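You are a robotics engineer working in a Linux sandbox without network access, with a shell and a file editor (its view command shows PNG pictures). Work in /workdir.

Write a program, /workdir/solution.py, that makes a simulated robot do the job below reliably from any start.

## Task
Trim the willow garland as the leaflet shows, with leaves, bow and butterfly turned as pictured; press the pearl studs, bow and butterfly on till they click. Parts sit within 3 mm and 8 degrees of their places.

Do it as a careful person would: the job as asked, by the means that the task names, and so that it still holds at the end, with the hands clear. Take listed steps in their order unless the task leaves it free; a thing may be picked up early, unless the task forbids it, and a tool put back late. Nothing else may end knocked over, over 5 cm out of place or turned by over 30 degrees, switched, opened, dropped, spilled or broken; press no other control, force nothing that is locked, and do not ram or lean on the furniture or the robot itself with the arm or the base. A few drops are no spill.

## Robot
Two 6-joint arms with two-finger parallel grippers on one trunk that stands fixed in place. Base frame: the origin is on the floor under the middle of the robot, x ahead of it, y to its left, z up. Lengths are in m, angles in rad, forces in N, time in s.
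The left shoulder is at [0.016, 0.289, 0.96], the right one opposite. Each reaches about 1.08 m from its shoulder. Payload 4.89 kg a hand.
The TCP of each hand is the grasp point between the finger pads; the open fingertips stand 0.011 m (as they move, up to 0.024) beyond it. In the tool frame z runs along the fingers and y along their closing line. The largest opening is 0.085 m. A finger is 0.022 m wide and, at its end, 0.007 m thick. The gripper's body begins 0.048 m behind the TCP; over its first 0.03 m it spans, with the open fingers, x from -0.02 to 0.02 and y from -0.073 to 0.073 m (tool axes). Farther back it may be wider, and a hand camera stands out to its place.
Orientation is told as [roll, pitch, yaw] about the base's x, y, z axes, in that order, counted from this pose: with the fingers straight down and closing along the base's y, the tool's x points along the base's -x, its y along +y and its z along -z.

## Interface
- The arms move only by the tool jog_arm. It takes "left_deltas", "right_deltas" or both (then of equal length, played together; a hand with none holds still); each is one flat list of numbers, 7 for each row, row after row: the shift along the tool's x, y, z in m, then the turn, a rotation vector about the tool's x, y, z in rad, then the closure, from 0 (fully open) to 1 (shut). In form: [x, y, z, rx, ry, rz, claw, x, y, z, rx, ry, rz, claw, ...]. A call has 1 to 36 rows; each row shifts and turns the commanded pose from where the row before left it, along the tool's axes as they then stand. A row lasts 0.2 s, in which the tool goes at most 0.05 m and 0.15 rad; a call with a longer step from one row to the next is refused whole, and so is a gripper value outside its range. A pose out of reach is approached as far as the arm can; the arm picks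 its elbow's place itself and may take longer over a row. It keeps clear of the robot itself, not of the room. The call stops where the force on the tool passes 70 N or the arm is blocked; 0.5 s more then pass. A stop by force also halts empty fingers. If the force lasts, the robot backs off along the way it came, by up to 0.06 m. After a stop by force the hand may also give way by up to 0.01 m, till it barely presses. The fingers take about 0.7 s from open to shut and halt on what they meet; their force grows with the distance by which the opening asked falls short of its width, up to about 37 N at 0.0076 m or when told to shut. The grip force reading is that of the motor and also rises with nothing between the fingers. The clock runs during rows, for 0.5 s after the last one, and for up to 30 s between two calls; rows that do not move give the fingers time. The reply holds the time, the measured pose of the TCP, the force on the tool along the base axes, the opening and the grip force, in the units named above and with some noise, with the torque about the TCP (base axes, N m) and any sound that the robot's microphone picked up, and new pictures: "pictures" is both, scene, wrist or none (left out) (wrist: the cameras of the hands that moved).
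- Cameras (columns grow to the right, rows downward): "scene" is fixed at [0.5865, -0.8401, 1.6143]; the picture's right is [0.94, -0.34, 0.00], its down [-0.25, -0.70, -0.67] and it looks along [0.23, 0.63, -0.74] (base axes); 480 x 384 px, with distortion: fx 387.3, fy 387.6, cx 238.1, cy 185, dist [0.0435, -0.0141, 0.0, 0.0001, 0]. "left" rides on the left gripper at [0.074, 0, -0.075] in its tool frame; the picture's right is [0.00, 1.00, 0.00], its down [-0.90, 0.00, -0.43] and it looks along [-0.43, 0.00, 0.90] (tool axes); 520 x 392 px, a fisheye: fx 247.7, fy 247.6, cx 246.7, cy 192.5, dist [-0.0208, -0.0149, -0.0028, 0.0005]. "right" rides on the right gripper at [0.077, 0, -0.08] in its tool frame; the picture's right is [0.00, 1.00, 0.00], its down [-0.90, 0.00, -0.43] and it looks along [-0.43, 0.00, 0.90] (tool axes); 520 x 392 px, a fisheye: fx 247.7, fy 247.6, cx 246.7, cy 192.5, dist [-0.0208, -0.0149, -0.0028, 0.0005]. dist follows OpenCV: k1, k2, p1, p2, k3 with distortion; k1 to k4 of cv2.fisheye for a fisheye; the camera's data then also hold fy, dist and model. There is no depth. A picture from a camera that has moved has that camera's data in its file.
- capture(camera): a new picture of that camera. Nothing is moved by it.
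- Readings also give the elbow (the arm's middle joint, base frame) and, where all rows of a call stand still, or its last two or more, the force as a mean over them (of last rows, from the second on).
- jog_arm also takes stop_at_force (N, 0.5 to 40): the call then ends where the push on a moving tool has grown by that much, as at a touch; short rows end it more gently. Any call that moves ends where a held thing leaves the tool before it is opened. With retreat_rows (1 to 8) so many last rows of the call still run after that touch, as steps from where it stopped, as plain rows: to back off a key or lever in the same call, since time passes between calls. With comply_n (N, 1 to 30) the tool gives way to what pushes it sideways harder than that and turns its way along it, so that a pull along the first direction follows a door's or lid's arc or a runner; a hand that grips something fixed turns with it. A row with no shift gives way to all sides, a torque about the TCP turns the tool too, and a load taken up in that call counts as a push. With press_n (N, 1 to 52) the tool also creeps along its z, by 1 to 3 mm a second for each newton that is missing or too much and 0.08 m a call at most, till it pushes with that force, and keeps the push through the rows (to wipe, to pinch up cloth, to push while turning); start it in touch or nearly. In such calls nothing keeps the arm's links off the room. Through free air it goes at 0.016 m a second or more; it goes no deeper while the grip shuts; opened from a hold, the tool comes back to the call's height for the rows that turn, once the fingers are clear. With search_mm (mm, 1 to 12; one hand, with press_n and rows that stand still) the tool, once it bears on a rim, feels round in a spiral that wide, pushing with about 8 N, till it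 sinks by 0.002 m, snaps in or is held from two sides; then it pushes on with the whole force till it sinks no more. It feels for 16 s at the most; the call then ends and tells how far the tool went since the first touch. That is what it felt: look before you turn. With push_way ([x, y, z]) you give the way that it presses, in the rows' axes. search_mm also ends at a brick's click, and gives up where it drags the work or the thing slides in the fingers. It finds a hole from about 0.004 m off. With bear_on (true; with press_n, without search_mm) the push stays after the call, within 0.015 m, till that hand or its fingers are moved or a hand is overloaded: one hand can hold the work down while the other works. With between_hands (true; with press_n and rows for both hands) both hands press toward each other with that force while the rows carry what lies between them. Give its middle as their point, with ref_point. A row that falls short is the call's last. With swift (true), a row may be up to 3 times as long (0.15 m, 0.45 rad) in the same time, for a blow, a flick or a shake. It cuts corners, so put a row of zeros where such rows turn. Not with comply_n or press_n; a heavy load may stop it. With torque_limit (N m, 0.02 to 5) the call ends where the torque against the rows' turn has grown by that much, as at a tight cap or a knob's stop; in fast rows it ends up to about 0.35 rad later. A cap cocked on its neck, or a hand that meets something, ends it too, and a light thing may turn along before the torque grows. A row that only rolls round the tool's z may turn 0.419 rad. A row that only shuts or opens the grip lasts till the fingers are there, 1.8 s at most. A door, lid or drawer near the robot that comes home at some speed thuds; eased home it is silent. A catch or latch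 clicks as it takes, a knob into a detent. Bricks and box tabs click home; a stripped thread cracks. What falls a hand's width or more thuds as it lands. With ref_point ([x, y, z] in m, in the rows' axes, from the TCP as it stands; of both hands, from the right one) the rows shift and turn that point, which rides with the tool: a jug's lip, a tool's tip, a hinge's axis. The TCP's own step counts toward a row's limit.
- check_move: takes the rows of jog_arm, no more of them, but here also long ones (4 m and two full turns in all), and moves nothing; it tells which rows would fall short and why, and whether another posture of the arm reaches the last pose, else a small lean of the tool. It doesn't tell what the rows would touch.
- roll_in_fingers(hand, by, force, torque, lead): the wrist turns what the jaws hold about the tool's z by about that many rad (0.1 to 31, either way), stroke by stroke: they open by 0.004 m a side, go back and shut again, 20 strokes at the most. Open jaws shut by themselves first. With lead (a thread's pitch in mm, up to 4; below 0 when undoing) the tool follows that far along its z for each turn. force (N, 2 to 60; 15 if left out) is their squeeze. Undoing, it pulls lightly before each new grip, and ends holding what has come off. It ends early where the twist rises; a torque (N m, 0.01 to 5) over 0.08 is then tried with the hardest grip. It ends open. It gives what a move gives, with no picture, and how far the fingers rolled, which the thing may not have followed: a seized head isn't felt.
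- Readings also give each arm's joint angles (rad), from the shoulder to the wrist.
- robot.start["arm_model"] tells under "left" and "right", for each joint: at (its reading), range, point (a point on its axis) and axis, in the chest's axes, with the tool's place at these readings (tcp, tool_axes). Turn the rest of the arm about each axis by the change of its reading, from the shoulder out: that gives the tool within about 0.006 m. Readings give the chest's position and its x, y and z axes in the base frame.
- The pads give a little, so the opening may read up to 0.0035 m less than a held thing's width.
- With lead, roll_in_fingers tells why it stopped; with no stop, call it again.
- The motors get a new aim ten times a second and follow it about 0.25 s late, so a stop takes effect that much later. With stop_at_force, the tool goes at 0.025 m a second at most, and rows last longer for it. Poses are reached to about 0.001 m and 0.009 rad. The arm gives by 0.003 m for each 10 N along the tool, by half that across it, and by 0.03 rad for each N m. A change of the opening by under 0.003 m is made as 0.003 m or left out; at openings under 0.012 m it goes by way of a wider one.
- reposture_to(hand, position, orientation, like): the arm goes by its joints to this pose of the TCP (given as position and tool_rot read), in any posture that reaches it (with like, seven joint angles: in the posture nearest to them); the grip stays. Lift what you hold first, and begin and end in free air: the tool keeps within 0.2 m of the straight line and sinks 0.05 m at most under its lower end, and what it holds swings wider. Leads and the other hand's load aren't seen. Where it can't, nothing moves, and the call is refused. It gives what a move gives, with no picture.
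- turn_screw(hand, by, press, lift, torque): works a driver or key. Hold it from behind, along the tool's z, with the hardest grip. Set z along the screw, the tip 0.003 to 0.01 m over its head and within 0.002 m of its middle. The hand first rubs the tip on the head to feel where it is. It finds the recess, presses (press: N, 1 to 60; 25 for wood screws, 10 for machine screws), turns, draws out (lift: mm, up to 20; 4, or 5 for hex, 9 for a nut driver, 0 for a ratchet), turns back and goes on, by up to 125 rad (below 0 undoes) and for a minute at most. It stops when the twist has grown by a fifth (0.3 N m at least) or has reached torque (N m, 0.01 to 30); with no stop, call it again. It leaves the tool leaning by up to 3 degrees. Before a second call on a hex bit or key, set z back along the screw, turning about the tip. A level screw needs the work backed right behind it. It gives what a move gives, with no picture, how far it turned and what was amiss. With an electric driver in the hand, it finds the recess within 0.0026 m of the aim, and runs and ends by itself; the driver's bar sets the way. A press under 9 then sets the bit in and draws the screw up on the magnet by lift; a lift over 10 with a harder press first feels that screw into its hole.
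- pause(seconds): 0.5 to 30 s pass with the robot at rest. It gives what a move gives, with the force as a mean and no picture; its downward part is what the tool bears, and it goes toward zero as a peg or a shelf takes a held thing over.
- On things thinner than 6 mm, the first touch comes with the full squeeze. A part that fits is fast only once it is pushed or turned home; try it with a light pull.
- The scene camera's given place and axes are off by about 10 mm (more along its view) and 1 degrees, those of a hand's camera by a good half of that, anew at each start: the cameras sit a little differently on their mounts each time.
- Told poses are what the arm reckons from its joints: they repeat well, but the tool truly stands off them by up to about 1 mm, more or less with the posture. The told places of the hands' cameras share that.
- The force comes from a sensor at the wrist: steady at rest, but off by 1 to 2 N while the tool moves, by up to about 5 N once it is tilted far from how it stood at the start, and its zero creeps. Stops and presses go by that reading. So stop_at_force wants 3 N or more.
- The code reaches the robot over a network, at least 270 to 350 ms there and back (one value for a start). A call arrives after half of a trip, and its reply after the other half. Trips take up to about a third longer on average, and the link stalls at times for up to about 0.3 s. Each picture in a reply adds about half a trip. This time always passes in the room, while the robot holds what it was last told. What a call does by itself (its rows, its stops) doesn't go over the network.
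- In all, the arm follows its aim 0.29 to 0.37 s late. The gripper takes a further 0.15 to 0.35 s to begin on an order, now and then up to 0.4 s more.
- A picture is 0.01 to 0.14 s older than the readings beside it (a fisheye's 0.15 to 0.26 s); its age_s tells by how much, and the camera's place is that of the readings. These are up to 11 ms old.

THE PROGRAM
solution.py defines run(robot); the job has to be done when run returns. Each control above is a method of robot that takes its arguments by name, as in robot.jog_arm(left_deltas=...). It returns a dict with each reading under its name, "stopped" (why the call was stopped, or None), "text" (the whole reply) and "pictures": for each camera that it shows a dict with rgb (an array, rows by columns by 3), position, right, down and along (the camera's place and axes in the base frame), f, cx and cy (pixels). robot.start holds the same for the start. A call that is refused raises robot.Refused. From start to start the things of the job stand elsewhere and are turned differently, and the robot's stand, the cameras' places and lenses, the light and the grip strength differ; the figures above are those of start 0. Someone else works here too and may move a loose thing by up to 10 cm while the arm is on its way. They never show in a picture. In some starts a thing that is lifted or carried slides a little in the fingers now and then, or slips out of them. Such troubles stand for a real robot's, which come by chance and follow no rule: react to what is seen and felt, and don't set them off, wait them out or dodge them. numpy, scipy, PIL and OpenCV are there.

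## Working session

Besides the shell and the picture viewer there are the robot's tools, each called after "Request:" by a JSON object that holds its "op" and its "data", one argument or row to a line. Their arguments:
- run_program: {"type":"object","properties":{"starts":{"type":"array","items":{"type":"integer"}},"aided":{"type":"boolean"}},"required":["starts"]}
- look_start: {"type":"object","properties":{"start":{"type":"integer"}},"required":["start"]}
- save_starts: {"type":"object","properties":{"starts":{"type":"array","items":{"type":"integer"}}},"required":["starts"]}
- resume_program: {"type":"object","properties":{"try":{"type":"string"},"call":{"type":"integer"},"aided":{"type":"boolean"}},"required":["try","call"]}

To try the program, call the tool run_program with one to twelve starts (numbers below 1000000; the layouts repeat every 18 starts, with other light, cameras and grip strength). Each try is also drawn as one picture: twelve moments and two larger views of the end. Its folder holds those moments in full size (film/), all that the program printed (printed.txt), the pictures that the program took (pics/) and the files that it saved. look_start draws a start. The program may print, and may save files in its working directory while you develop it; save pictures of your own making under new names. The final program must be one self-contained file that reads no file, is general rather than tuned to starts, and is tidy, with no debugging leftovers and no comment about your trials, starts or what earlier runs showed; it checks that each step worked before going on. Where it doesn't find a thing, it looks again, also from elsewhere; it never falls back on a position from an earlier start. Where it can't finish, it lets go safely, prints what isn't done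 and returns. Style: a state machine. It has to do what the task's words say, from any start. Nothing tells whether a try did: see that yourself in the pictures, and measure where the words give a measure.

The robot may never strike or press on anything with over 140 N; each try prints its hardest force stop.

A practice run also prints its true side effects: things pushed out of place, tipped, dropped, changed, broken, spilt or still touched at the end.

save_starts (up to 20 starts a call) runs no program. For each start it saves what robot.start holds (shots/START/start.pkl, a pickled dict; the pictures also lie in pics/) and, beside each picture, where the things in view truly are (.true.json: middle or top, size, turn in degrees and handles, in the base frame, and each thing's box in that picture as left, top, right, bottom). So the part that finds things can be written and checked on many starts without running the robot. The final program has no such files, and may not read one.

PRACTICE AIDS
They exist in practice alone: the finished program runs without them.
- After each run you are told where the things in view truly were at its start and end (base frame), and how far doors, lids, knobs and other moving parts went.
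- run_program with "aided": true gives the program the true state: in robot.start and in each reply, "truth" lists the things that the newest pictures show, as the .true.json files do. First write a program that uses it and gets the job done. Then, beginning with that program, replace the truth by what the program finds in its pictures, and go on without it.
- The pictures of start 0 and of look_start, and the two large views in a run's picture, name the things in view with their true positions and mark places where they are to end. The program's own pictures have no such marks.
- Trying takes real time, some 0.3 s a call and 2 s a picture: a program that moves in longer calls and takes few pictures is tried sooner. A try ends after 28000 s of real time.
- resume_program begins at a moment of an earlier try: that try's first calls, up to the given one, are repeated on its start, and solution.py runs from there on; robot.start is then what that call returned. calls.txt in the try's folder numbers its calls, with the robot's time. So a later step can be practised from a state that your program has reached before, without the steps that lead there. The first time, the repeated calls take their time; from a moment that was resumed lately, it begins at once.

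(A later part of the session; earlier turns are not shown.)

View /workdir/v/c.png

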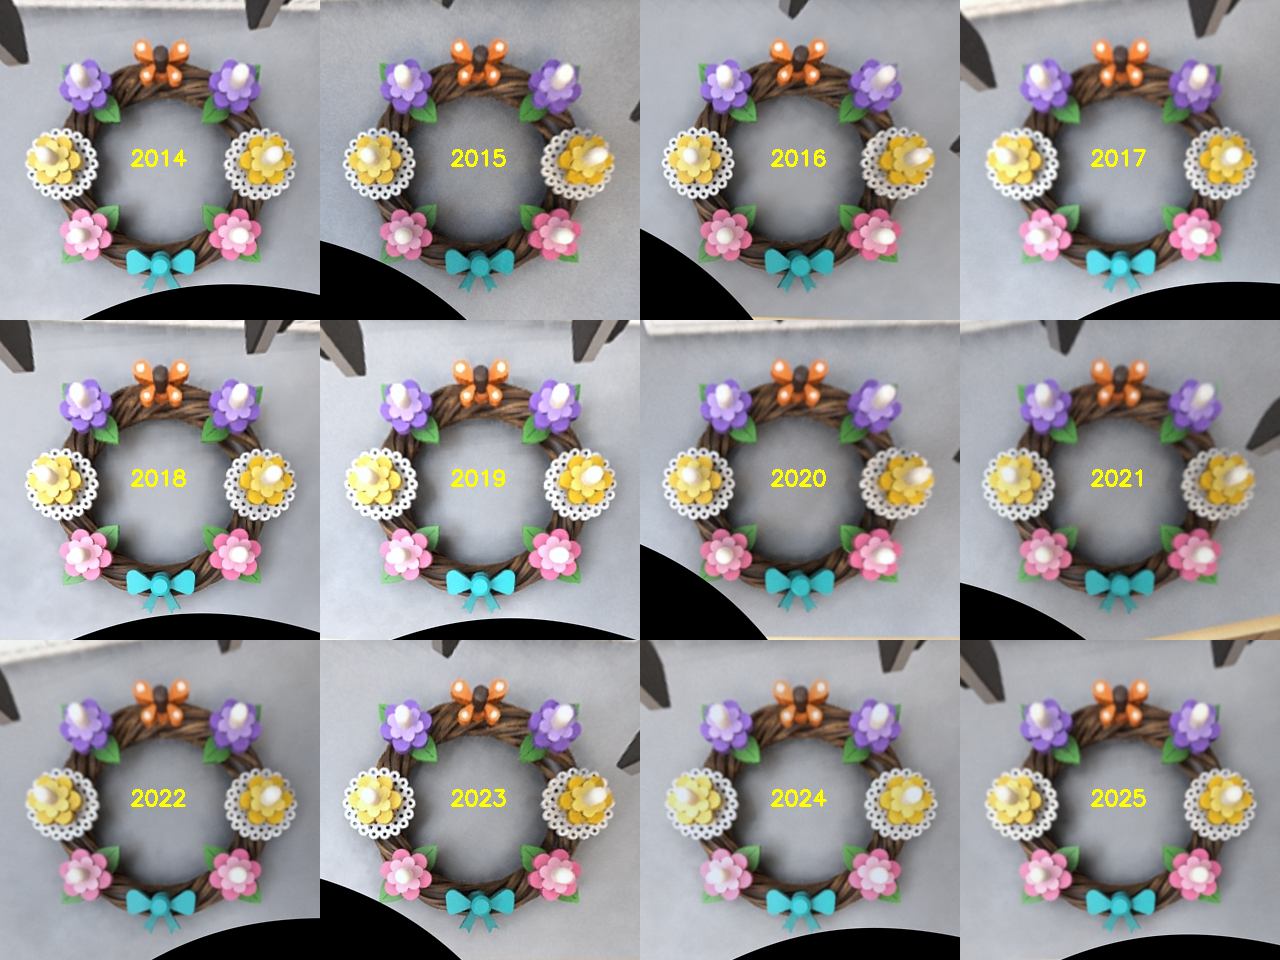

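View /workdir/runs/027_start2014/film.png

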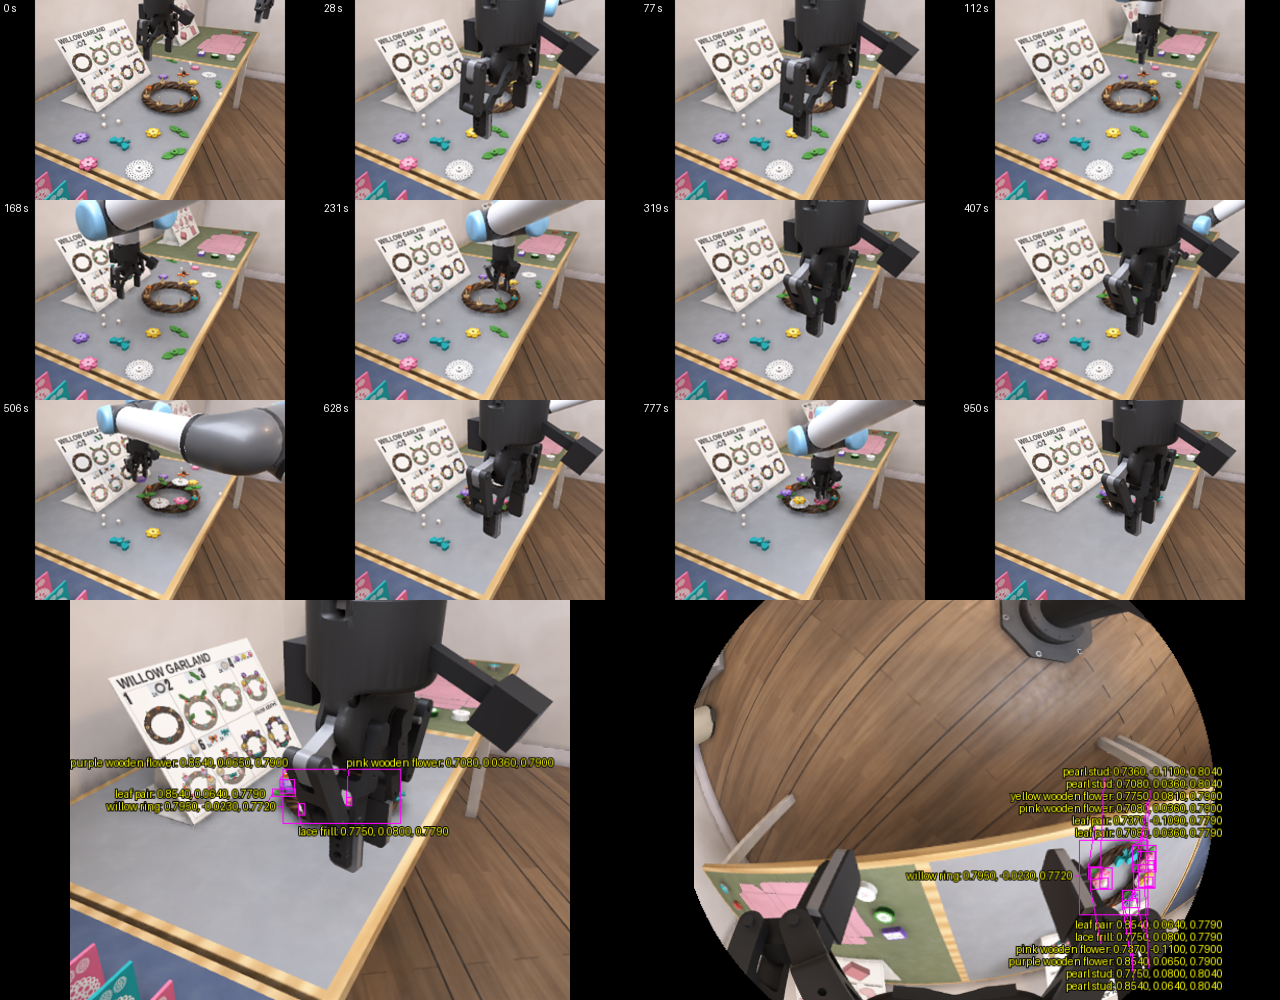

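Request:
{"op": "run_program", "data": {
  "starts": [2026,2027,2028,2029,2030,2031,2032,2033,2034,2035,2036,2037]
}}

```text
start 2026: the program ran to its end; ended at 1115 s after 404 calls; force stops 0; side effects: none; picture: runs/028_start2026/film.png
truly, at the start (base frame, m): willow ring middle [0.794, -0.024, 0.772], turned -79.0 degrees; leaf pair middle [0.746, 0.248, 0.745], turned -1.0 degrees; leaf pair middle [0.596, 0.263, 0.745], turned -84.0 degrees; leaf pair middle [0.67, -0.225, 0.745], turned -142.0 degrees; leaf pair middle [0.715, -0.411, 0.745], turned -124.0 degrees; lace frill middle [0.678, 0.329, 0.745], turned -115.0 degrees; lace frill middle [0.824, -0.477, 0.745], turned -180.0 degrees; pink wooden flower middle [0.698, 0.161, 0.745], turned -77.0 degrees; pink wooden flower middle [0.736, -0.29, 0.745], turned 122.0 degrees; yellow wooden flower middle [1.043, -0.321, 0.745], turned 154.0 degrees; yellow wooden flower middle [0.805, 0.31, 0.745], turned -44.0 degrees; purple wooden flower middle [0.865, -0.304, 0.745], turned -13.0 degrees; purple wooden flower middle [0.603, 0.382, 0.745], turned -131.0 degrees; pearl stud middle [0.904, 0.25, 0.749], turned -52.0 degrees; pearl stud middle [1.017, -0.392, 0.749], turned 89.0 degrees; pearl stud middle [0.919, -0.196, 0.749], turned -179.0 degrees
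truly, at the end (base frame, m): willow ring middle [0.792, -0.023, 0.772], turned -78.0 degrees; leaf pair middle [0.85, 0.065, 0.779], turned 57.0 degrees; leaf pair middle [0.704, 0.034, 0.779], turned -33.0 degrees; leaf pair middle [0.879, -0.08, 0.779], turned 147.0 degrees; leaf pair middle [0.735, -0.111, 0.779], turned -123.0 degrees; lace frill middle [0.771, 0.08, 0.779], turned -138.0 degrees; lace frill middle [0.813, -0.125, 0.779], turned -156.0 degrees; pink wooden flower middle [0.705, 0.035, 0.79], turned -94.0 degrees; pink wooden flower middle [0.734, -0.111, 0.79], turned 117.0 degrees; yellow wooden flower middle [0.813, -0.125, 0.79], turned -18.0 degrees; yellow wooden flower middle [0.771, 0.079, 0.79], turned -78.0 degrees; purple wooden flower middle [0.88, -0.08, 0.79], turned 27.0 degrees; purple wooden flower middle [0.85, 0.065, 0.79], turned -124.0 degrees; pearl stud middle [0.849, 0.065, 0.804], turned -66.0 degrees; pearl stud middle [0.813, -0.126, 0.804], turned 116.0 degrees; pearl stud middle [0.88, -0.081, 0.804], turned -175.0 degrees
Setback: the leaf pair slipped out
Setback: the leaf pair had to be set straight
Setback: the yellow flower has shifted off the pads
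Setback: the yellow flower slipped out
Setback: the overturned yellow flower had to be set straight
Setback: the pearl stud slipped out
Setback: the lying pearl stud had to be set straight
Setback: the lying pearl stud had to be set straight
The garland is trimmed.

start 2027: the program ran to its end; ended at 1424 s after 406 calls; force stops 1, the hardest at 70 N; side effects: wr pearl6 on the floor; picture: runs/028_start2027/film.png
truly, at the start (base frame, m): willow ring middle [0.83, -0.059, 0.772], turned -79.0 degrees; leaf pair middle [0.663, 0.149, 0.745], turned 36.0 degrees; leaf pair middle [0.631, 0.228, 0.745], turned -84.0 degrees; leaf pair middle [0.707, -0.283, 0.745], turned -138.0 degrees; leaf pair middle [0.79, -0.431, 0.745], turned -52.0 degrees; lace frill middle [1.013, 0.323, 0.745], turned -40.0 degrees; lace frill middle [0.96, -0.473, 0.745], turned 15.0 degrees; pink wooden flower middle [0.709, 0.097, 0.745], turned -63.0 degrees; pink wooden flower middle [1.057, -0.283, 0.745], turned 43.0 degrees; yellow wooden flower middle [0.775, -0.519, 0.745], turned 62.0 degrees; yellow wooden flower middle [0.734, 0.392, 0.745], turned -150.0 degrees; purple wooden flower middle [0.949, -0.289, 0.745], turned -68.0 degrees; purple wooden flower middle [0.712, 0.29, 0.745], turned 104.0 degrees; pearl stud middle [0.916, 0.224, 0.749], turned 172.0 degrees; pearl stud middle [0.9, -0.349, 0.749], turned -25.0 degrees; pearl stud middle [0.728, -0.333, 0.749], turned -141.0 degrees
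truly, at the end (base frame, m): willow ring middle [0.692, 0.064, 0.772], turned -65.0 degrees; leaf pair middle [0.594, 0.1, 0.779], turned -17.0 degrees; leaf pair middle [0.818, 0.131, 0.754], turned -64.0 degrees; leaf pair middle [0.656, -0.034, 0.779], turned -105.0 degrees; leaf pair middle [0.79, 0.028, 0.779], turned 2.0 degrees; lace frill middle [0.648, 0.159, 0.779], turned -30.0 degrees; lace frill middle [0.736, -0.031, 0.779], turned 60.0 degrees; pink wooden flower middle [0.844, -0.028, 0.745], turned 121.0 degrees; pink wooden flower middle [0.656, -0.035, 0.79], turned 26.0 degrees; yellow wooden flower middle [0.735, -0.031, 0.79], turned 75.0 degrees; yellow wooden flower middle [0.648, 0.159, 0.79], turned 174.0 degrees; purple wooden flower middle [0.848, -0.13, 0.745], turned -150.0 degrees; purple wooden flower middle [0.728, 0.162, 0.779], turned -170.0 degrees; pearl stud middle [0.916, 0.224, 0.749], turned 172.0 degrees; pearl stud middle [0.9, -0.349, 0.749], turned -25.0 degrees; pearl stud middle [0.728, -0.333, 0.749], turned -141.0 degrees
Setback: the fingers did not come down round the leaf pair
Setback: the pink flower has shifted off the pads
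Setback: the pink flower slipped out
Setback: the step was broken off (stopped in row 12 (right hand): the force on the tool passed its limit at 70 N (the readings are from after the stop); the commanded pose is now the measured one)
Setback: the overturned pink flower had to be set straight
Setback: the ring is not where it was
Setback: the purple flower was not seen on its seat
Setback: the pearl stud is not where it was
Setback: the purple flower had to be set straight
Setback: the purple flower was not seen on its seat
Setback: the purple flower had to be set straight
Setback: the purple flower was not seen on its seat
Setback: the fingers did not come down round the overturned purple flower
Setback: the ring is not where it was
Setback: the purple flower had to be set straight
Setback: the purple flower was not seen on its seat
Setback: the purple flower had to be set straight
Setback: the purple flower was not seen on its seat
Setback: the purple flower had to be set straight
Setback: the purple flower was not seen on its seat
Setback: the overturned purple flower had to be set straight
Giving up: the overturned purple flower had to be set straight
Not done: the purple flower on seat 1 is missing, the pink flower on seat 3 is missing, the pearl stud on seat 1 is missing, the pearl stud on seat 2 is missing, the pearl stud on seat 3 is missing, the pearl stud on seat 5 is missing, the pearl stud on seat 6 is missing, the pearl stud on seat 7 is missing, the butterfly on seat 0 is missing, the bow on seat 4 is missing

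start 2028: the program ran to its end; ended at 896 s after 328 calls; force stops 0; side effects: none; picture: runs/028_start2028/film.png
truly, at the start (base frame, m): willow ring middle [0.801, -0.093, 0.772], turned -77.0 degrees; leaf pair middle [0.631, 0.063, 0.745], turned -78.0 degrees; leaf pair middle [0.59, 0.188, 0.745], turned -88.0 degrees; leaf pair middle [1.079, -0.477, 0.745], turned -74.0 degrees; leaf pair middle [0.729, -0.435, 0.745], turned -59.0 degrees; lace frill middle [0.704, 0.29, 0.745], turned -102.0 degrees; lace frill middle [0.771, -0.563, 0.745], turned 25.0 degrees; pink wooden flower middle [0.568, 0.303, 0.745], turned -57.0 degrees; pink wooden flower middle [0.689, -0.319, 0.745], turned 62.0 degrees; yellow wooden flower middle [0.909, -0.338, 0.745], turned -56.0 degrees; yellow wooden flower middle [0.959, 0.249, 0.745], turned -46.0 degrees; purple wooden flower middle [1.019, -0.385, 0.745], turned 144.0 degrees; purple wooden flower middle [0.667, 0.145, 0.745], turned -29.0 degrees; pearl stud middle [0.872, 0.255, 0.749], turned 179.0 degrees; pearl stud middle [0.929, -0.484, 0.749], turned -92.0 degrees; pearl stud middle [0.738, -0.37, 0.749], turned 154.0 degrees
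truly, at the end (base frame, m): willow ring middle [0.799, -0.095, 0.772], turned -77.0 degrees; leaf pair middle [0.855, -0.006, 0.779], turned -122.0 degrees; leaf pair middle [0.71, -0.039, 0.779], turned 148.0 degrees; leaf pair middle [0.887, -0.151, 0.779], turned -32.0 degrees; leaf pair middle [0.742, -0.184, 0.779], turned 58.0 degrees; lace frill middle [0.776, 0.008, 0.779], turned -117.0 degrees; lace frill middle [0.822, -0.198, 0.779], turned 65.0 degrees; pink wooden flower middle [0.71, -0.039, 0.79], turned -92.0 degrees; pink wooden flower middle [0.742, -0.183, 0.79], turned -2.0 degrees; yellow wooden flower middle [0.822, -0.197, 0.79], turned -78.0 degrees; yellow wooden flower middle [0.776, 0.008, 0.79], turned -77.0 degrees; purple wooden flower middle [0.887, -0.151, 0.79], turned -152.0 degrees; purple wooden flower middle [0.854, -0.006, 0.79], turned -62.0 degrees; pearl stud middle [0.855, -0.006, 0.804], turned 156.0 degrees; pearl stud middle [0.822, -0.197, 0.804], turned -79.0 degrees; pearl stud middle [0.743, -0.184, 0.804], turned 172.0 degrees
Setback: the fingers did not come down round the pink flower
The garland is trimmed.

start 2029: the program ran to its end; ended at 886 s after 323 calls; force stops 0; side effects: none; picture: runs/028_start2029/film.png
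truly, at the start (base frame, m): willow ring middle [0.794, -0.024, 0.772], turned -79.0 degrees; leaf pair middle [0.592, 0.147, 0.745], turned 101.0 degrees; leaf pair middle [0.562, 0.267, 0.745], turned 89.0 degrees; leaf pair middle [0.695, -0.247, 0.745], turned -84.0 degrees; leaf pair middle [0.728, -0.398, 0.745], turned -78.0 degrees; lace frill middle [0.671, 0.331, 0.745], turned -79.0 degrees; lace frill middle [1.008, -0.431, 0.745], turned 159.0 degrees; pink wooden flower middle [0.727, 0.181, 0.745], turned -61.0 degrees; pink wooden flower middle [0.8, -0.335, 0.745], turned -71.0 degrees; yellow wooden flower middle [0.87, -0.162, 0.745], turned -19.0 degrees; yellow wooden flower middle [0.897, 0.303, 0.745], turned -139.0 degrees; purple wooden flower middle [0.857, -0.271, 0.745], turned -1.0 degrees; purple wooden flower middle [0.649, 0.227, 0.745], turned -11.0 degrees; pearl stud middle [0.814, 0.347, 0.749], turned -12.0 degrees; pearl stud middle [0.999, -0.26, 0.749], turned 40.0 degrees; pearl stud middle [0.9, -0.227, 0.749], turned 148.0 degrees
truly, at the end (base frame, m): willow ring middle [0.791, -0.023, 0.772], turned -79.0 degrees; leaf pair middle [0.85, 0.064, 0.779], turned -124.0 degrees; leaf pair middle [0.704, 0.037, 0.779], turned 146.0 degrees; leaf pair middle [0.731, -0.109, 0.779], turned 55.0 degrees; leaf pair middle [0.877, -0.082, 0.779], turned -34.0 degrees; lace frill middle [0.771, 0.081, 0.779], turned -99.0 degrees; lace frill middle [0.81, -0.126, 0.779], turned -179.0 degrees; pink wooden flower middle [0.705, 0.037, 0.79], turned -94.0 degrees; pink wooden flower middle [0.731, -0.109, 0.79], turned -64.0 degrees; yellow wooden flower middle [0.81, -0.125, 0.79], turned 101.0 degrees; yellow wooden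 flower middle [0.771, 0.081, 0.79], turned -139.0 degrees; purple wooden flower middle [0.877, -0.082, 0.79], turned 25.0 degrees; purple wooden flower middle [0.85, 0.064, 0.79], turned -5.0 degrees; pearl stud middle [0.772, 0.081, 0.804], turned -35.0 degrees; pearl stud middle [0.878, -0.082, 0.804], turned 41.0 degrees; pearl stud middle [0.81, -0.126, 0.804], turned 162.0 degrees
The garland is trimmed.

start 2030: the program ran to its end; ended at 863 s after 311 calls; force stops 0; side effects: none; picture: runs/028_start2030/film.png
truly, at the start (base frame, m): willow ring middle [0.799, -0.017, 0.772], turned -83.0 degrees; leaf pair middle [0.619, 0.146, 0.745], turned -73.0 degrees; leaf pair middle [0.603, 0.326, 0.745], turned 111.0 degrees; leaf pair middle [0.703, -0.253, 0.745], turned -79.0 degrees; leaf pair middle [0.684, -0.357, 0.745], turned 110.0 degrees; lace frill middle [0.95, 0.448, 0.745], turned -70.0 degrees; lace frill middle [0.771, -0.461, 0.745], turned 151.0 degrees; pink wooden flower middle [0.927, 0.252, 0.745], turned -156.0 degrees; pink wooden flower middle [0.794, -0.331, 0.745], turned 22.0 degrees; yellow wooden flower middle [0.967, -0.321, 0.745], turned -97.0 degrees; yellow wooden flower middle [0.718, 0.321, 0.745], turned 124.0 degrees; purple wooden flower middle [0.873, -0.283, 0.745], turned 128.0 degrees; purple wooden flower middle [0.687, 0.245, 0.745], turned -128.0 degrees; pearl stud middle [0.569, 0.207, 0.749], turned -137.0 degrees; pearl stud middle [0.961, -0.405, 0.749], turned -82.0 degrees; pearl stud middle [0.856, -0.385, 0.749], turned -74.0 degrees
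truly, at the end (base frame, m): willow ring middle [0.798, -0.018, 0.772], turned -83.0 degrees; leaf pair middle [0.715, 0.046, 0.779], turned -38.0 degrees; leaf pair middle [0.862, 0.064, 0.779], turned -128.0 degrees; leaf pair middle [0.88, -0.082, 0.779], turned -38.0 degrees; leaf pair middle [0.733, -0.101, 0.779], turned -128.0 degrees; lace frill middle [0.785, 0.086, 0.779], turned -103.0 degrees; lace frill middle [0.811, -0.123, 0.779], turned 177.0 degrees; pink wooden flower middle [0.714, 0.046, 0.79], turned 142.0 degrees; pink wooden flower middle [0.733, -0.101, 0.79], turned -8.0 degrees; yellow wooden flower middle [0.811, -0.122, 0.79], turned -83.0 degrees; yellow wooden flower middle [0.785, 0.086, 0.79], turned 97.0 degrees; purple wooden flower middle [0.88, -0.083, 0.79], turned 142.0 degrees; purple wooden flower middle [0.862, 0.064, 0.79], turned -128.0 degrees; pearl stud middle [0.785, 0.086, 0.804], turned -139.0 degrees; pearl stud middle [0.881, -0.083, 0.804], turned -59.0 degrees; pearl stud middle [0.733, -0.101, 0.804], turned -53.0 degrees
The garland is trimmed.

start 2031: the program ran to its end; ended at 960 s after 354 calls; force stops 0; side effects: none; picture: runs/028_start2031/film.png
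truly, at the start (base frame, m): willow ring middle [0.83, -0.059, 0.772], turned -79.0 degrees; leaf pair middle [0.654, 0.11, 0.745], turned -73.0 degrees; leaf pair middle [0.632, 0.258, 0.745], turned 64.0 degrees; leaf pair middle [0.762, -0.344, 0.745], turned -83.0 degrees; leaf pair middle [0.786, -0.494, 0.745], turned -40.0 degrees; lace frill middle [0.764, 0.335, 0.745], turned -136.0 degrees; lace frill middle [0.886, -0.407, 0.745], turned -112.0 degrees; pink wooden flower middle [0.73, 0.115, 0.745], turned -66.0 degrees; pink wooden flower middle [1.018, -0.376, 0.745], turned 32.0 degrees; yellow wooden flower middle [0.885, -0.197, 0.745], turned -35.0 degrees; yellow wooden flower middle [0.841, 0.149, 0.745], turned 5.0 degrees; purple wooden flower middle [0.939, -0.264, 0.745], turned -48.0 degrees; purple wooden flower middle [0.745, 0.218, 0.745], turned -23.0 degrees; pearl stud middle [0.908, 0.364, 0.749], turned -103.0 degrees; pearl stud middle [1.077, -0.295, 0.749], turned -46.0 degrees; pearl stud middle [0.697, -0.236, 0.749], turned 98.0 degrees
truly, at the end (base frame, m): willow ring middle [0.83, -0.06, 0.772], turned -80.0 degrees; leaf pair middle [0.743, 0.0, 0.779], turned -35.0 degrees; leaf pair middle [0.89, 0.027, 0.779], turned 56.0 degrees; leaf pair middle [0.916, -0.12, 0.779], turned -35.0 degrees; leaf pair middle [0.77, -0.146, 0.779], turned 55.0 degrees; lace frill middle [0.811, 0.043, 0.779], turned -160.0 degrees; lace frill middle [0.849, -0.164, 0.779], turned -100.0 degrees; pink wooden flower middle [0.743, 0.0, 0.79], turned -95.0 degrees; pink wooden flower middle [0.77, -0.147, 0.79], turned 55.0 degrees; yellow wooden flower middle [0.849, -0.164, 0.79], turned -139.0 degrees; yellow wooden flower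 middle [0.811, 0.044, 0.79], turned -20.0 degrees; purple wooden flower middle [0.916, -0.12, 0.79], turned -34.0 degrees; purple wooden flower middle [0.89, 0.027, 0.79], turned -5.0 degrees; pearl stud middle [0.89, 0.026, 0.804], turned -126.0 degrees; pearl stud middle [0.916, -0.12, 0.804], turned -40.0 degrees; pearl stud middle [0.849, -0.163, 0.804], turned 109.0 degrees
Setback: the fingers did not close on the pearl stud
The garland is trimmed.

start 2032: the program ran to its end; ended at 886 s after 325 calls; force stops 0; side effects: none; picture: runs/028_start2032/film.png
truly, at the start (base frame, m): willow ring middle [0.794, -0.024, 0.772], turned -79.0 degrees; leaf pair middle [0.639, 0.145, 0.745], turned -8.0 degrees; leaf pair middle [0.591, 0.243, 0.745], turned 64.0 degrees; leaf pair middle [0.694, -0.275, 0.745], turned -59.0 degrees; leaf pair middle [1.05, -0.397, 0.745], turned 174.0 degrees; lace frill middle [0.63, 0.356, 0.745], turned 118.0 degrees; lace frill middle [0.781, -0.348, 0.745], turned -102.0 degrees; pink wooden flower middle [0.76, 0.426, 0.745], turned 18.0 degrees; pink wooden flower middle [0.884, -0.386, 0.745], turned 42.0 degrees; yellow wooden flower middle [0.799, -0.217, 0.745], turned -33.0 degrees; yellow wooden flower middle [0.703, 0.206, 0.745], turned 24.0 degrees; purple wooden flower middle [0.952, -0.183, 0.745], turned -146.0 degrees; purple wooden flower middle [0.872, 0.369, 0.745], turned 122.0 degrees; pearl stud middle [0.862, 0.282, 0.749], turned 90.0 degrees; pearl stud middle [0.93, -0.316, 0.749], turned -75.0 degrees; pearl stud middle [0.936, -0.419, 0.749], turned 11.0 degrees
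truly, at the end (base frame, m): willow ring middle [0.796, -0.021, 0.772], turned -81.0 degrees; leaf pair middle [0.856, 0.064, 0.779], turned 58.0 degrees; leaf pair middle [0.711, 0.04, 0.779], turned -37.0 degrees; leaf pair middle [0.735, -0.106, 0.779], turned 54.0 degrees; leaf pair middle [0.88, -0.082, 0.779], turned 144.0 degrees; lace frill middle [0.779, 0.082, 0.779], turned 99.0 degrees; lace frill middle [0.813, -0.125, 0.779], turned -78.0 degrees; pink wooden flower middle [0.711, 0.04, 0.79], turned -37.0 degrees; pink wooden flower middle [0.735, -0.107, 0.79], turned 54.0 degrees; yellow wooden flower middle [0.813, -0.125, 0.79], turned -81.0 degrees; yellow wooden flower middle [0.778, 0.082, 0.79], turned 39.0 degrees; purple wooden flower middle [0.88, -0.083, 0.79], turned -156.0 degrees; purple wooden flower middle [0.857, 0.064, 0.79], turned 114.0 degrees; pearl stud middle [0.779, 0.082, 0.804], turned 80.0 degrees; pearl stud middle [0.881, -0.082, 0.804], turned -60.0 degrees; pearl stud middle [0.813, -0.125, 0.804], turned 31.0 degrees
The garland is trimmed.

start 2033: the program ran to its end; ended at 881 s after 315 calls; force stops 0; side effects: none; picture: runs/028_start2033/film.png
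truly, at the start (base frame, m): willow ring middle [0.816, -0.035, 0.772], turned -81.0 degrees; leaf pair middle [0.908, 0.207, 0.745], turned -13.0 degrees; leaf pair middle [0.55, 0.303, 0.745], turned 105.0 degrees; leaf pair middle [0.693, -0.267, 0.745], turned -110.0 degrees; leaf pair middle [0.995, -0.262, 0.745], turned 33.0 degrees; lace frill middle [0.671, 0.331, 0.745], turned -79.0 degrees; lace frill middle [1.052, -0.414, 0.745], turned -170.0 degrees; pink wooden flower middle [0.68, 0.161, 0.745], turned -60.0 degrees; pink wooden flower middle [0.786, -0.321, 0.745], turned -25.0 degrees; yellow wooden flower middle [0.822, -0.223, 0.745], turned -37.0 degrees; yellow wooden flower middle [0.59, 0.149, 0.745], turned -135.0 degrees; purple wooden flower middle [0.943, -0.394, 0.745], turned -135.0 degrees; purple wooden flower middle [0.823, 0.352, 0.745], turned 63.0 degrees; pearl stud middle [0.594, 0.074, 0.749], turned -82.0 degrees; pearl stud middle [0.743, -0.384, 0.749], turned 32.0 degrees; pearl stud middle [0.98, -0.197, 0.749], turned 159.0 degrees
truly, at the end (base frame, m): willow ring middle [0.812, -0.033, 0.772], turned -81.0 degrees; leaf pair middle [0.875, 0.052, 0.779], turned 54.0 degrees; leaf pair middle [0.728, 0.029, 0.779], turned 144.0 degrees; leaf pair middle [0.751, -0.117, 0.779], turned -127.0 degrees; leaf pair middle [0.897, -0.095, 0.779], turned -37.0 degrees; lace frill middle [0.797, 0.071, 0.779], turned -99.0 degrees; lace frill middle [0.829, -0.136, 0.779], turned -141.0 degrees; pink wooden flower middle [0.728, 0.03, 0.79], turned -96.0 degrees; pink wooden flower middle [0.751, -0.117, 0.79], turned -5.0 degrees; yellow wooden flower middle [0.828, -0.136, 0.79], turned -82.0 degrees; yellow wooden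 flower middle [0.796, 0.071, 0.79], turned -141.0 degrees; purple wooden flower middle [0.897, -0.095, 0.79], turned -97.0 degrees; purple wooden flower middle [0.875, 0.052, 0.79], turned 54.0 degrees; pearl stud middle [0.728, 0.029, 0.804], turned -87.0 degrees; pearl stud middle [0.75, -0.117, 0.804], turned 53.0 degrees; pearl stud middle [0.897, -0.095, 0.804], turned 164.0 degrees
The garland is trimmed.

start 2034: the program ran to its end; ended at 887 s after 316 calls; force stops 0; side effects: none; picture: runs/028_start2034/film.png
truly, at the start (base frame, m): willow ring middle [0.794, -0.095, 0.772], turned -77.0 degrees; leaf pair middle [0.618, 0.02, 0.745], turned 44.0 degrees; leaf pair middle [0.585, 0.12, 0.745], turned 104.0 degrees; leaf pair middle [0.712, -0.31, 0.745], turned -56.0 degrees; leaf pair middle [0.738, -0.478, 0.745], turned -58.0 degrees; lace frill middle [0.666, 0.257, 0.745], turned -70.0 degrees; lace frill middle [0.955, -0.534, 0.745], turned 158.0 degrees; pink wooden flower middle [0.694, 0.079, 0.745], turned -66.0 degrees; pink wooden flower middle [0.957, -0.293, 0.745], turned 172.0 degrees; yellow wooden flower middle [0.772, -0.139, 0.745], turned -70.0 degrees; yellow wooden flower middle [0.817, 0.12, 0.745], turned 4.0 degrees; purple wooden flower middle [0.847, -0.43, 0.745], turned -43.0 degrees; purple wooden flower middle [0.829, 0.296, 0.745], turned -104.0 degrees; pearl stud middle [0.858, 0.164, 0.749], turned 45.0 degrees; pearl stud middle [1.008, -0.257, 0.749], turned 34.0 degrees; pearl stud middle [0.785, -0.564, 0.749], turned -147.0 degrees
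truly, at the end (base frame, m): willow ring middle [0.793, -0.092, 0.772], turned -76.0 degrees; leaf pair middle [0.847, -0.003, 0.779], turned 59.0 degrees; leaf pair middle [0.703, -0.038, 0.779], turned 149.0 degrees; leaf pair middle [0.883, -0.146, 0.779], turned -31.0 degrees; leaf pair middle [0.739, -0.182, 0.779], turned 59.0 degrees; lace frill middle [0.768, 0.01, 0.779], turned -96.0 degrees; lace frill middle [0.818, -0.194, 0.779], turned -176.0 degrees; pink wooden flower middle [0.704, -0.038, 0.79], turned -92.0 degrees; pink wooden flower middle [0.739, -0.181, 0.79], turned 180.0 degrees; yellow wooden flower middle [0.818, -0.194, 0.79], turned -76.0 degrees; yellow wooden flower middle [0.768, 0.01, 0.79], turned -16.0 degrees; purple wooden flower middle [0.883, -0.146, 0.79], turned -31.0 degrees; purple wooden flower middle [0.848, -0.002, 0.79], turned -121.0 degrees; pearl stud middle [0.768, 0.01, 0.804], turned 40.0 degrees; pearl stud middle [0.883, -0.147, 0.804], turned 32.0 degrees; pearl stud middle [0.818, -0.194, 0.804], turned -122.0 degrees
Setback: the fingers did not come down round the lace frill
The garland is trimmed.

start 2035: the program ran to its end; ended at 909 s after 330 calls; force stops 0; side effects: none; picture: runs/028_start2035/film.png
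truly, at the start (base frame, m): willow ring middle [0.808, -0.019, 0.772], turned -84.0 degrees; leaf pair middle [0.626, 0.134, 0.745], turned -72.0 degrees; leaf pair middle [0.603, 0.279, 0.745], turned -83.0 degrees; leaf pair middle [0.691, -0.24, 0.745], turned -66.0 degrees; leaf pair middle [0.718, -0.365, 0.745], turned -73.0 degrees; lace frill middle [0.685, 0.368, 0.745], turned 32.0 degrees; lace frill middle [0.764, -0.491, 0.745], turned -82.0 degrees; pink wooden flower middle [0.702, 0.158, 0.745], turned -62.0 degrees; pink wooden flower middle [0.79, -0.318, 0.745], turned 11.0 degrees; yellow wooden flower middle [0.779, -0.179, 0.745], turned -48.0 degrees; yellow wooden flower middle [0.759, 0.286, 0.745], turned -175.0 degrees; purple wooden flower middle [0.938, -0.231, 0.745], turned -25.0 degrees; purple wooden flower middle [0.665, 0.221, 0.745], turned -17.0 degrees; pearl stud middle [0.812, 0.357, 0.749], turned 13.0 degrees; pearl stud middle [0.919, -0.338, 0.749], turned 164.0 degrees; pearl stud middle [0.846, -0.28, 0.749], turned 140.0 degrees
truly, at the end (base frame, m): willow ring middle [0.809, -0.022, 0.772], turned -84.0 degrees; leaf pair middle [0.875, 0.059, 0.779], turned 53.0 degrees; leaf pair middle [0.728, 0.045, 0.779], turned -39.0 degrees; leaf pair middle [0.889, -0.089, 0.779], turned -39.0 degrees; leaf pair middle [0.742, -0.103, 0.779], turned 50.0 degrees; lace frill middle [0.798, 0.083, 0.779], turned 16.0 degrees; lace frill middle [0.819, -0.127, 0.779], turned -64.0 degrees; pink wooden flower middle [0.728, 0.045, 0.79], turned -99.0 degrees; pink wooden flower middle [0.742, -0.103, 0.79], turned -9.0 degrees; yellow wooden flower middle [0.819, -0.126, 0.79], turned -85.0 degrees; yellow wooden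 flower middle [0.798, 0.082, 0.79], turned 156.0 degrees; purple wooden flower middle [0.89, -0.089, 0.79], turned 21.0 degrees; purple wooden flower middle [0.875, 0.059, 0.79], turned -10.0 degrees; pearl stud middle [0.727, 0.045, 0.804], turned -17.0 degrees; pearl stud middle [0.819, -0.126, 0.804], turned 179.0 degrees; pearl stud middle [0.742, -0.103, 0.804], turned 151.0 degrees
Setback: the fingers did not come down round the leaf pair
The garland is trimmed.

start 2036: the program ran to its end; ended at 851 s after 318 calls; force stops 0; side effects: none; picture: runs/028_start2036/film.png
truly, at the start (base frame, m): willow ring middle [0.83, -0.059, 0.772], turned -79.0 degrees; leaf pair middle [0.654, 0.11, 0.745], turned -73.0 degrees; leaf pair middle [0.641, 0.261, 0.745], turned 109.0 degrees; leaf pair middle [0.69, -0.214, 0.745], turned 129.0 degrees; leaf pair middle [1.05, -0.465, 0.745], turned 9.0 degrees; lace frill middle [0.894, 0.241, 0.745], turned -140.0 degrees; lace frill middle [0.815, -0.505, 0.745], turned 48.0 degrees; pink wooden flower middle [0.73, 0.115, 0.745], turned -66.0 degrees; pink wooden flower middle [0.979, -0.339, 0.745], turned 10.0 degrees; yellow wooden flower middle [0.848, -0.383, 0.745], turned -4.0 degrees; yellow wooden flower middle [0.816, 0.155, 0.745], turned 13.0 degrees; purple wooden flower middle [0.825, -0.238, 0.745], turned -61.0 degrees; purple wooden flower middle [0.753, 0.369, 0.745], turned 126.0 degrees; pearl stud middle [0.827, 0.278, 0.749], turned -137.0 degrees; pearl stud middle [0.902, -0.437, 0.749], turned 18.0 degrees; pearl stud middle [1.082, -0.297, 0.749], turned 135.0 degrees
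truly, at the end (base frame, m): willow ring middle [0.83, -0.06, 0.772], turned -79.0 degrees; leaf pair middle [0.742, -0.001, 0.779], turned -34.0 degrees; leaf pair middle [0.888, 0.027, 0.779], turned -124.0 degrees; leaf pair middle [0.771, -0.147, 0.779], turned -123.0 degrees; leaf pair middle [0.917, -0.118, 0.779], turned -34.0 degrees; lace frill middle [0.809, 0.043, 0.779], turned -159.0 degrees; lace frill middle [0.85, -0.163, 0.779], turned 81.0 degrees; pink wooden flower middle [0.743, -0.002, 0.79], turned -93.0 degrees; pink wooden flower middle [0.771, -0.147, 0.79], turned -3.0 degrees; yellow wooden flower middle [0.85, -0.163, 0.79], turned -19.0 degrees; yellow wooden flower middle [0.809, 0.043, 0.79], turned 41.0 degrees; purple wooden flower middle [0.917, -0.118, 0.79], turned -94.0 degrees; purple wooden flower middle [0.889, 0.027, 0.79], turned 116.0 degrees; pearl stud middle [0.888, 0.027, 0.804], turned -151.0 degrees; pearl stud middle [0.85, -0.163, 0.804], turned 39.0 degrees; pearl stud middle [0.917, -0.118, 0.804], turned -129.0 degrees
The garland is trimmed.

start 2037: the program ran to its end; ended at 915 s after 329 calls; force stops 0; side effects: none; picture: runs/028_start2037/film.png
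truly, at the start (base frame, m): willow ring middle [0.805, -0.037, 0.772], turned -76.0 degrees; leaf pair middle [0.716, 0.201, 0.745], turned -63.0 degrees; leaf pair middle [0.561, 0.232, 0.745], turned 100.0 degrees; leaf pair middle [0.695, -0.247, 0.745], turned -84.0 degrees; leaf pair middle [0.718, -0.365, 0.745], turned -73.0 degrees; lace frill middle [0.672, 0.337, 0.745], turned 146.0 degrees; lace frill middle [0.827, -0.41, 0.745], turned 132.0 degrees; pink wooden flower middle [0.694, 0.15, 0.745], turned -66.0 degrees; pink wooden flower middle [0.783, -0.306, 0.745], turned 12.0 degrees; yellow wooden flower middle [1.023, -0.3, 0.745], turned -46.0 degrees; yellow wooden flower middle [0.887, 0.313, 0.745], turned -67.0 degrees; purple wooden flower middle [0.954, -0.23, 0.745], turned -5.0 degrees; purple wooden flower middle [0.777, 0.272, 0.745], turned 37.0 degrees; pearl stud middle [0.926, 0.402, 0.749], turned -146.0 degrees; pearl stud middle [0.984, -0.447, 0.749], turned 40.0 degrees; pearl stud middle [0.878, -0.48, 0.749], turned -127.0 degrees
truly, at the end (base frame, m): willow ring middle [0.803, -0.038, 0.772], turned -76.0 degrees; leaf pair middle [0.857, 0.053, 0.779], turned 60.0 degrees; leaf pair middle [0.713, 0.016, 0.779], turned 149.0 degrees; leaf pair middle [0.894, -0.091, 0.779], turned -31.0 degrees; leaf pair middle [0.75, -0.127, 0.779], turned 59.0 degrees; lace frill middle [0.777, 0.064, 0.779], turned 124.0 degrees; lace frill middle [0.829, -0.139, 0.779], turned 145.0 degrees; pink wooden flower middle [0.713, 0.016, 0.79], turned -92.0 degrees; pink wooden flower middle [0.75, -0.128, 0.79], turned 0.0 degrees; yellow wooden flower middle [0.829, -0.14, 0.79], turned -17.0 degrees; yellow wooden flower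 middle [0.777, 0.064, 0.79], turned -76.0 degrees; purple wooden flower middle [0.893, -0.091, 0.79], turned 30.0 degrees; purple wooden flower middle [0.856, 0.052, 0.79], turned 59.0 degrees; pearl stud middle [0.777, 0.064, 0.804], turned -172.0 degrees; pearl stud middle [0.893, -0.091, 0.804], turned 60.0 degrees; pearl stud middle [0.829, -0.139, 0.804], turned -100.0 degrees
Setback: the fingers did not come down round the purple flower
The garland is trimmed.
```

```bash
cd /workdir; ls runs | tail -15; cat runs/028_start2027/printed.txt; wc -l runs/028_start2027/calls.txt; ls runs/028_start2027/film; ls runs/028_start2027/pics | wc -l
```

```text
027_start2023
027_start2024
027_start2025
028_start2026
028_start2027
028_start2028
028_start2029
028_start2030
028_start2031
028_start2032
028_start2033
028_start2034
028_start2035
028_start2036
028_start2037
Setback: the fingers did not come down round the leaf pair
Setback: the pink flower has shifted off the pads
Setback: the pink flower slipped out
Setback: the step was broken off (stopped in row 12 (right hand): the force on the tool passed its limit at 70 N (the readings are from after the stop); the commanded pose is now the measured one)
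Setback: the overturned pink flower had to be set straight
Setback: the ring is not where it was
Setback: the purple flower was not seen on its seat
Setback: the pearl stud is not where it was
Setback: the purple flower had to be set straight
Setback: the purple flower was not seen on its seat
Setback: the purple flower had to be set straight
Setback: the purple flower was not seen on its seat
Setback: the fingers did not come down round the overturned purple flower
Setback: the ring is not where it was
Setback: the purple flower had to be set straight
Setback: the purple flower was not seen on its seat
Setback: the purple flower had to be set straight
Setback: the purple flower was not seen on its seat
Setback: the purple flower had to be set straight
Setback: the purple flower was not seen on its seat
Setback: the overturned purple flower had to be set straight
Giving up: the overturned purple flower had to be set straight
Not done: the purple flower on seat 1 is missing, the pink flower on seat 3 is missing, the pearl stud on seat 1 is missing, the pearl stud on seat 2 is missing, the pearl stud on seat 3 is missing, the pearl stud on seat 5 is missing, the pearl stud on seat 6 is missing, the pearl stud on seat 7 is missing, the butterfly on seat 0 is missing, the bow on seat 4 is missing
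406 runs/028_start2027/calls.txt
00_0s.png
01_43s.png
02_99s.png
03_186s.png
04_233s.png
05_320s.png
06_403s.png
07_555s.png
08_694s.png
09_1026s.png
10_1218s.png
11_1424s.png
422
```

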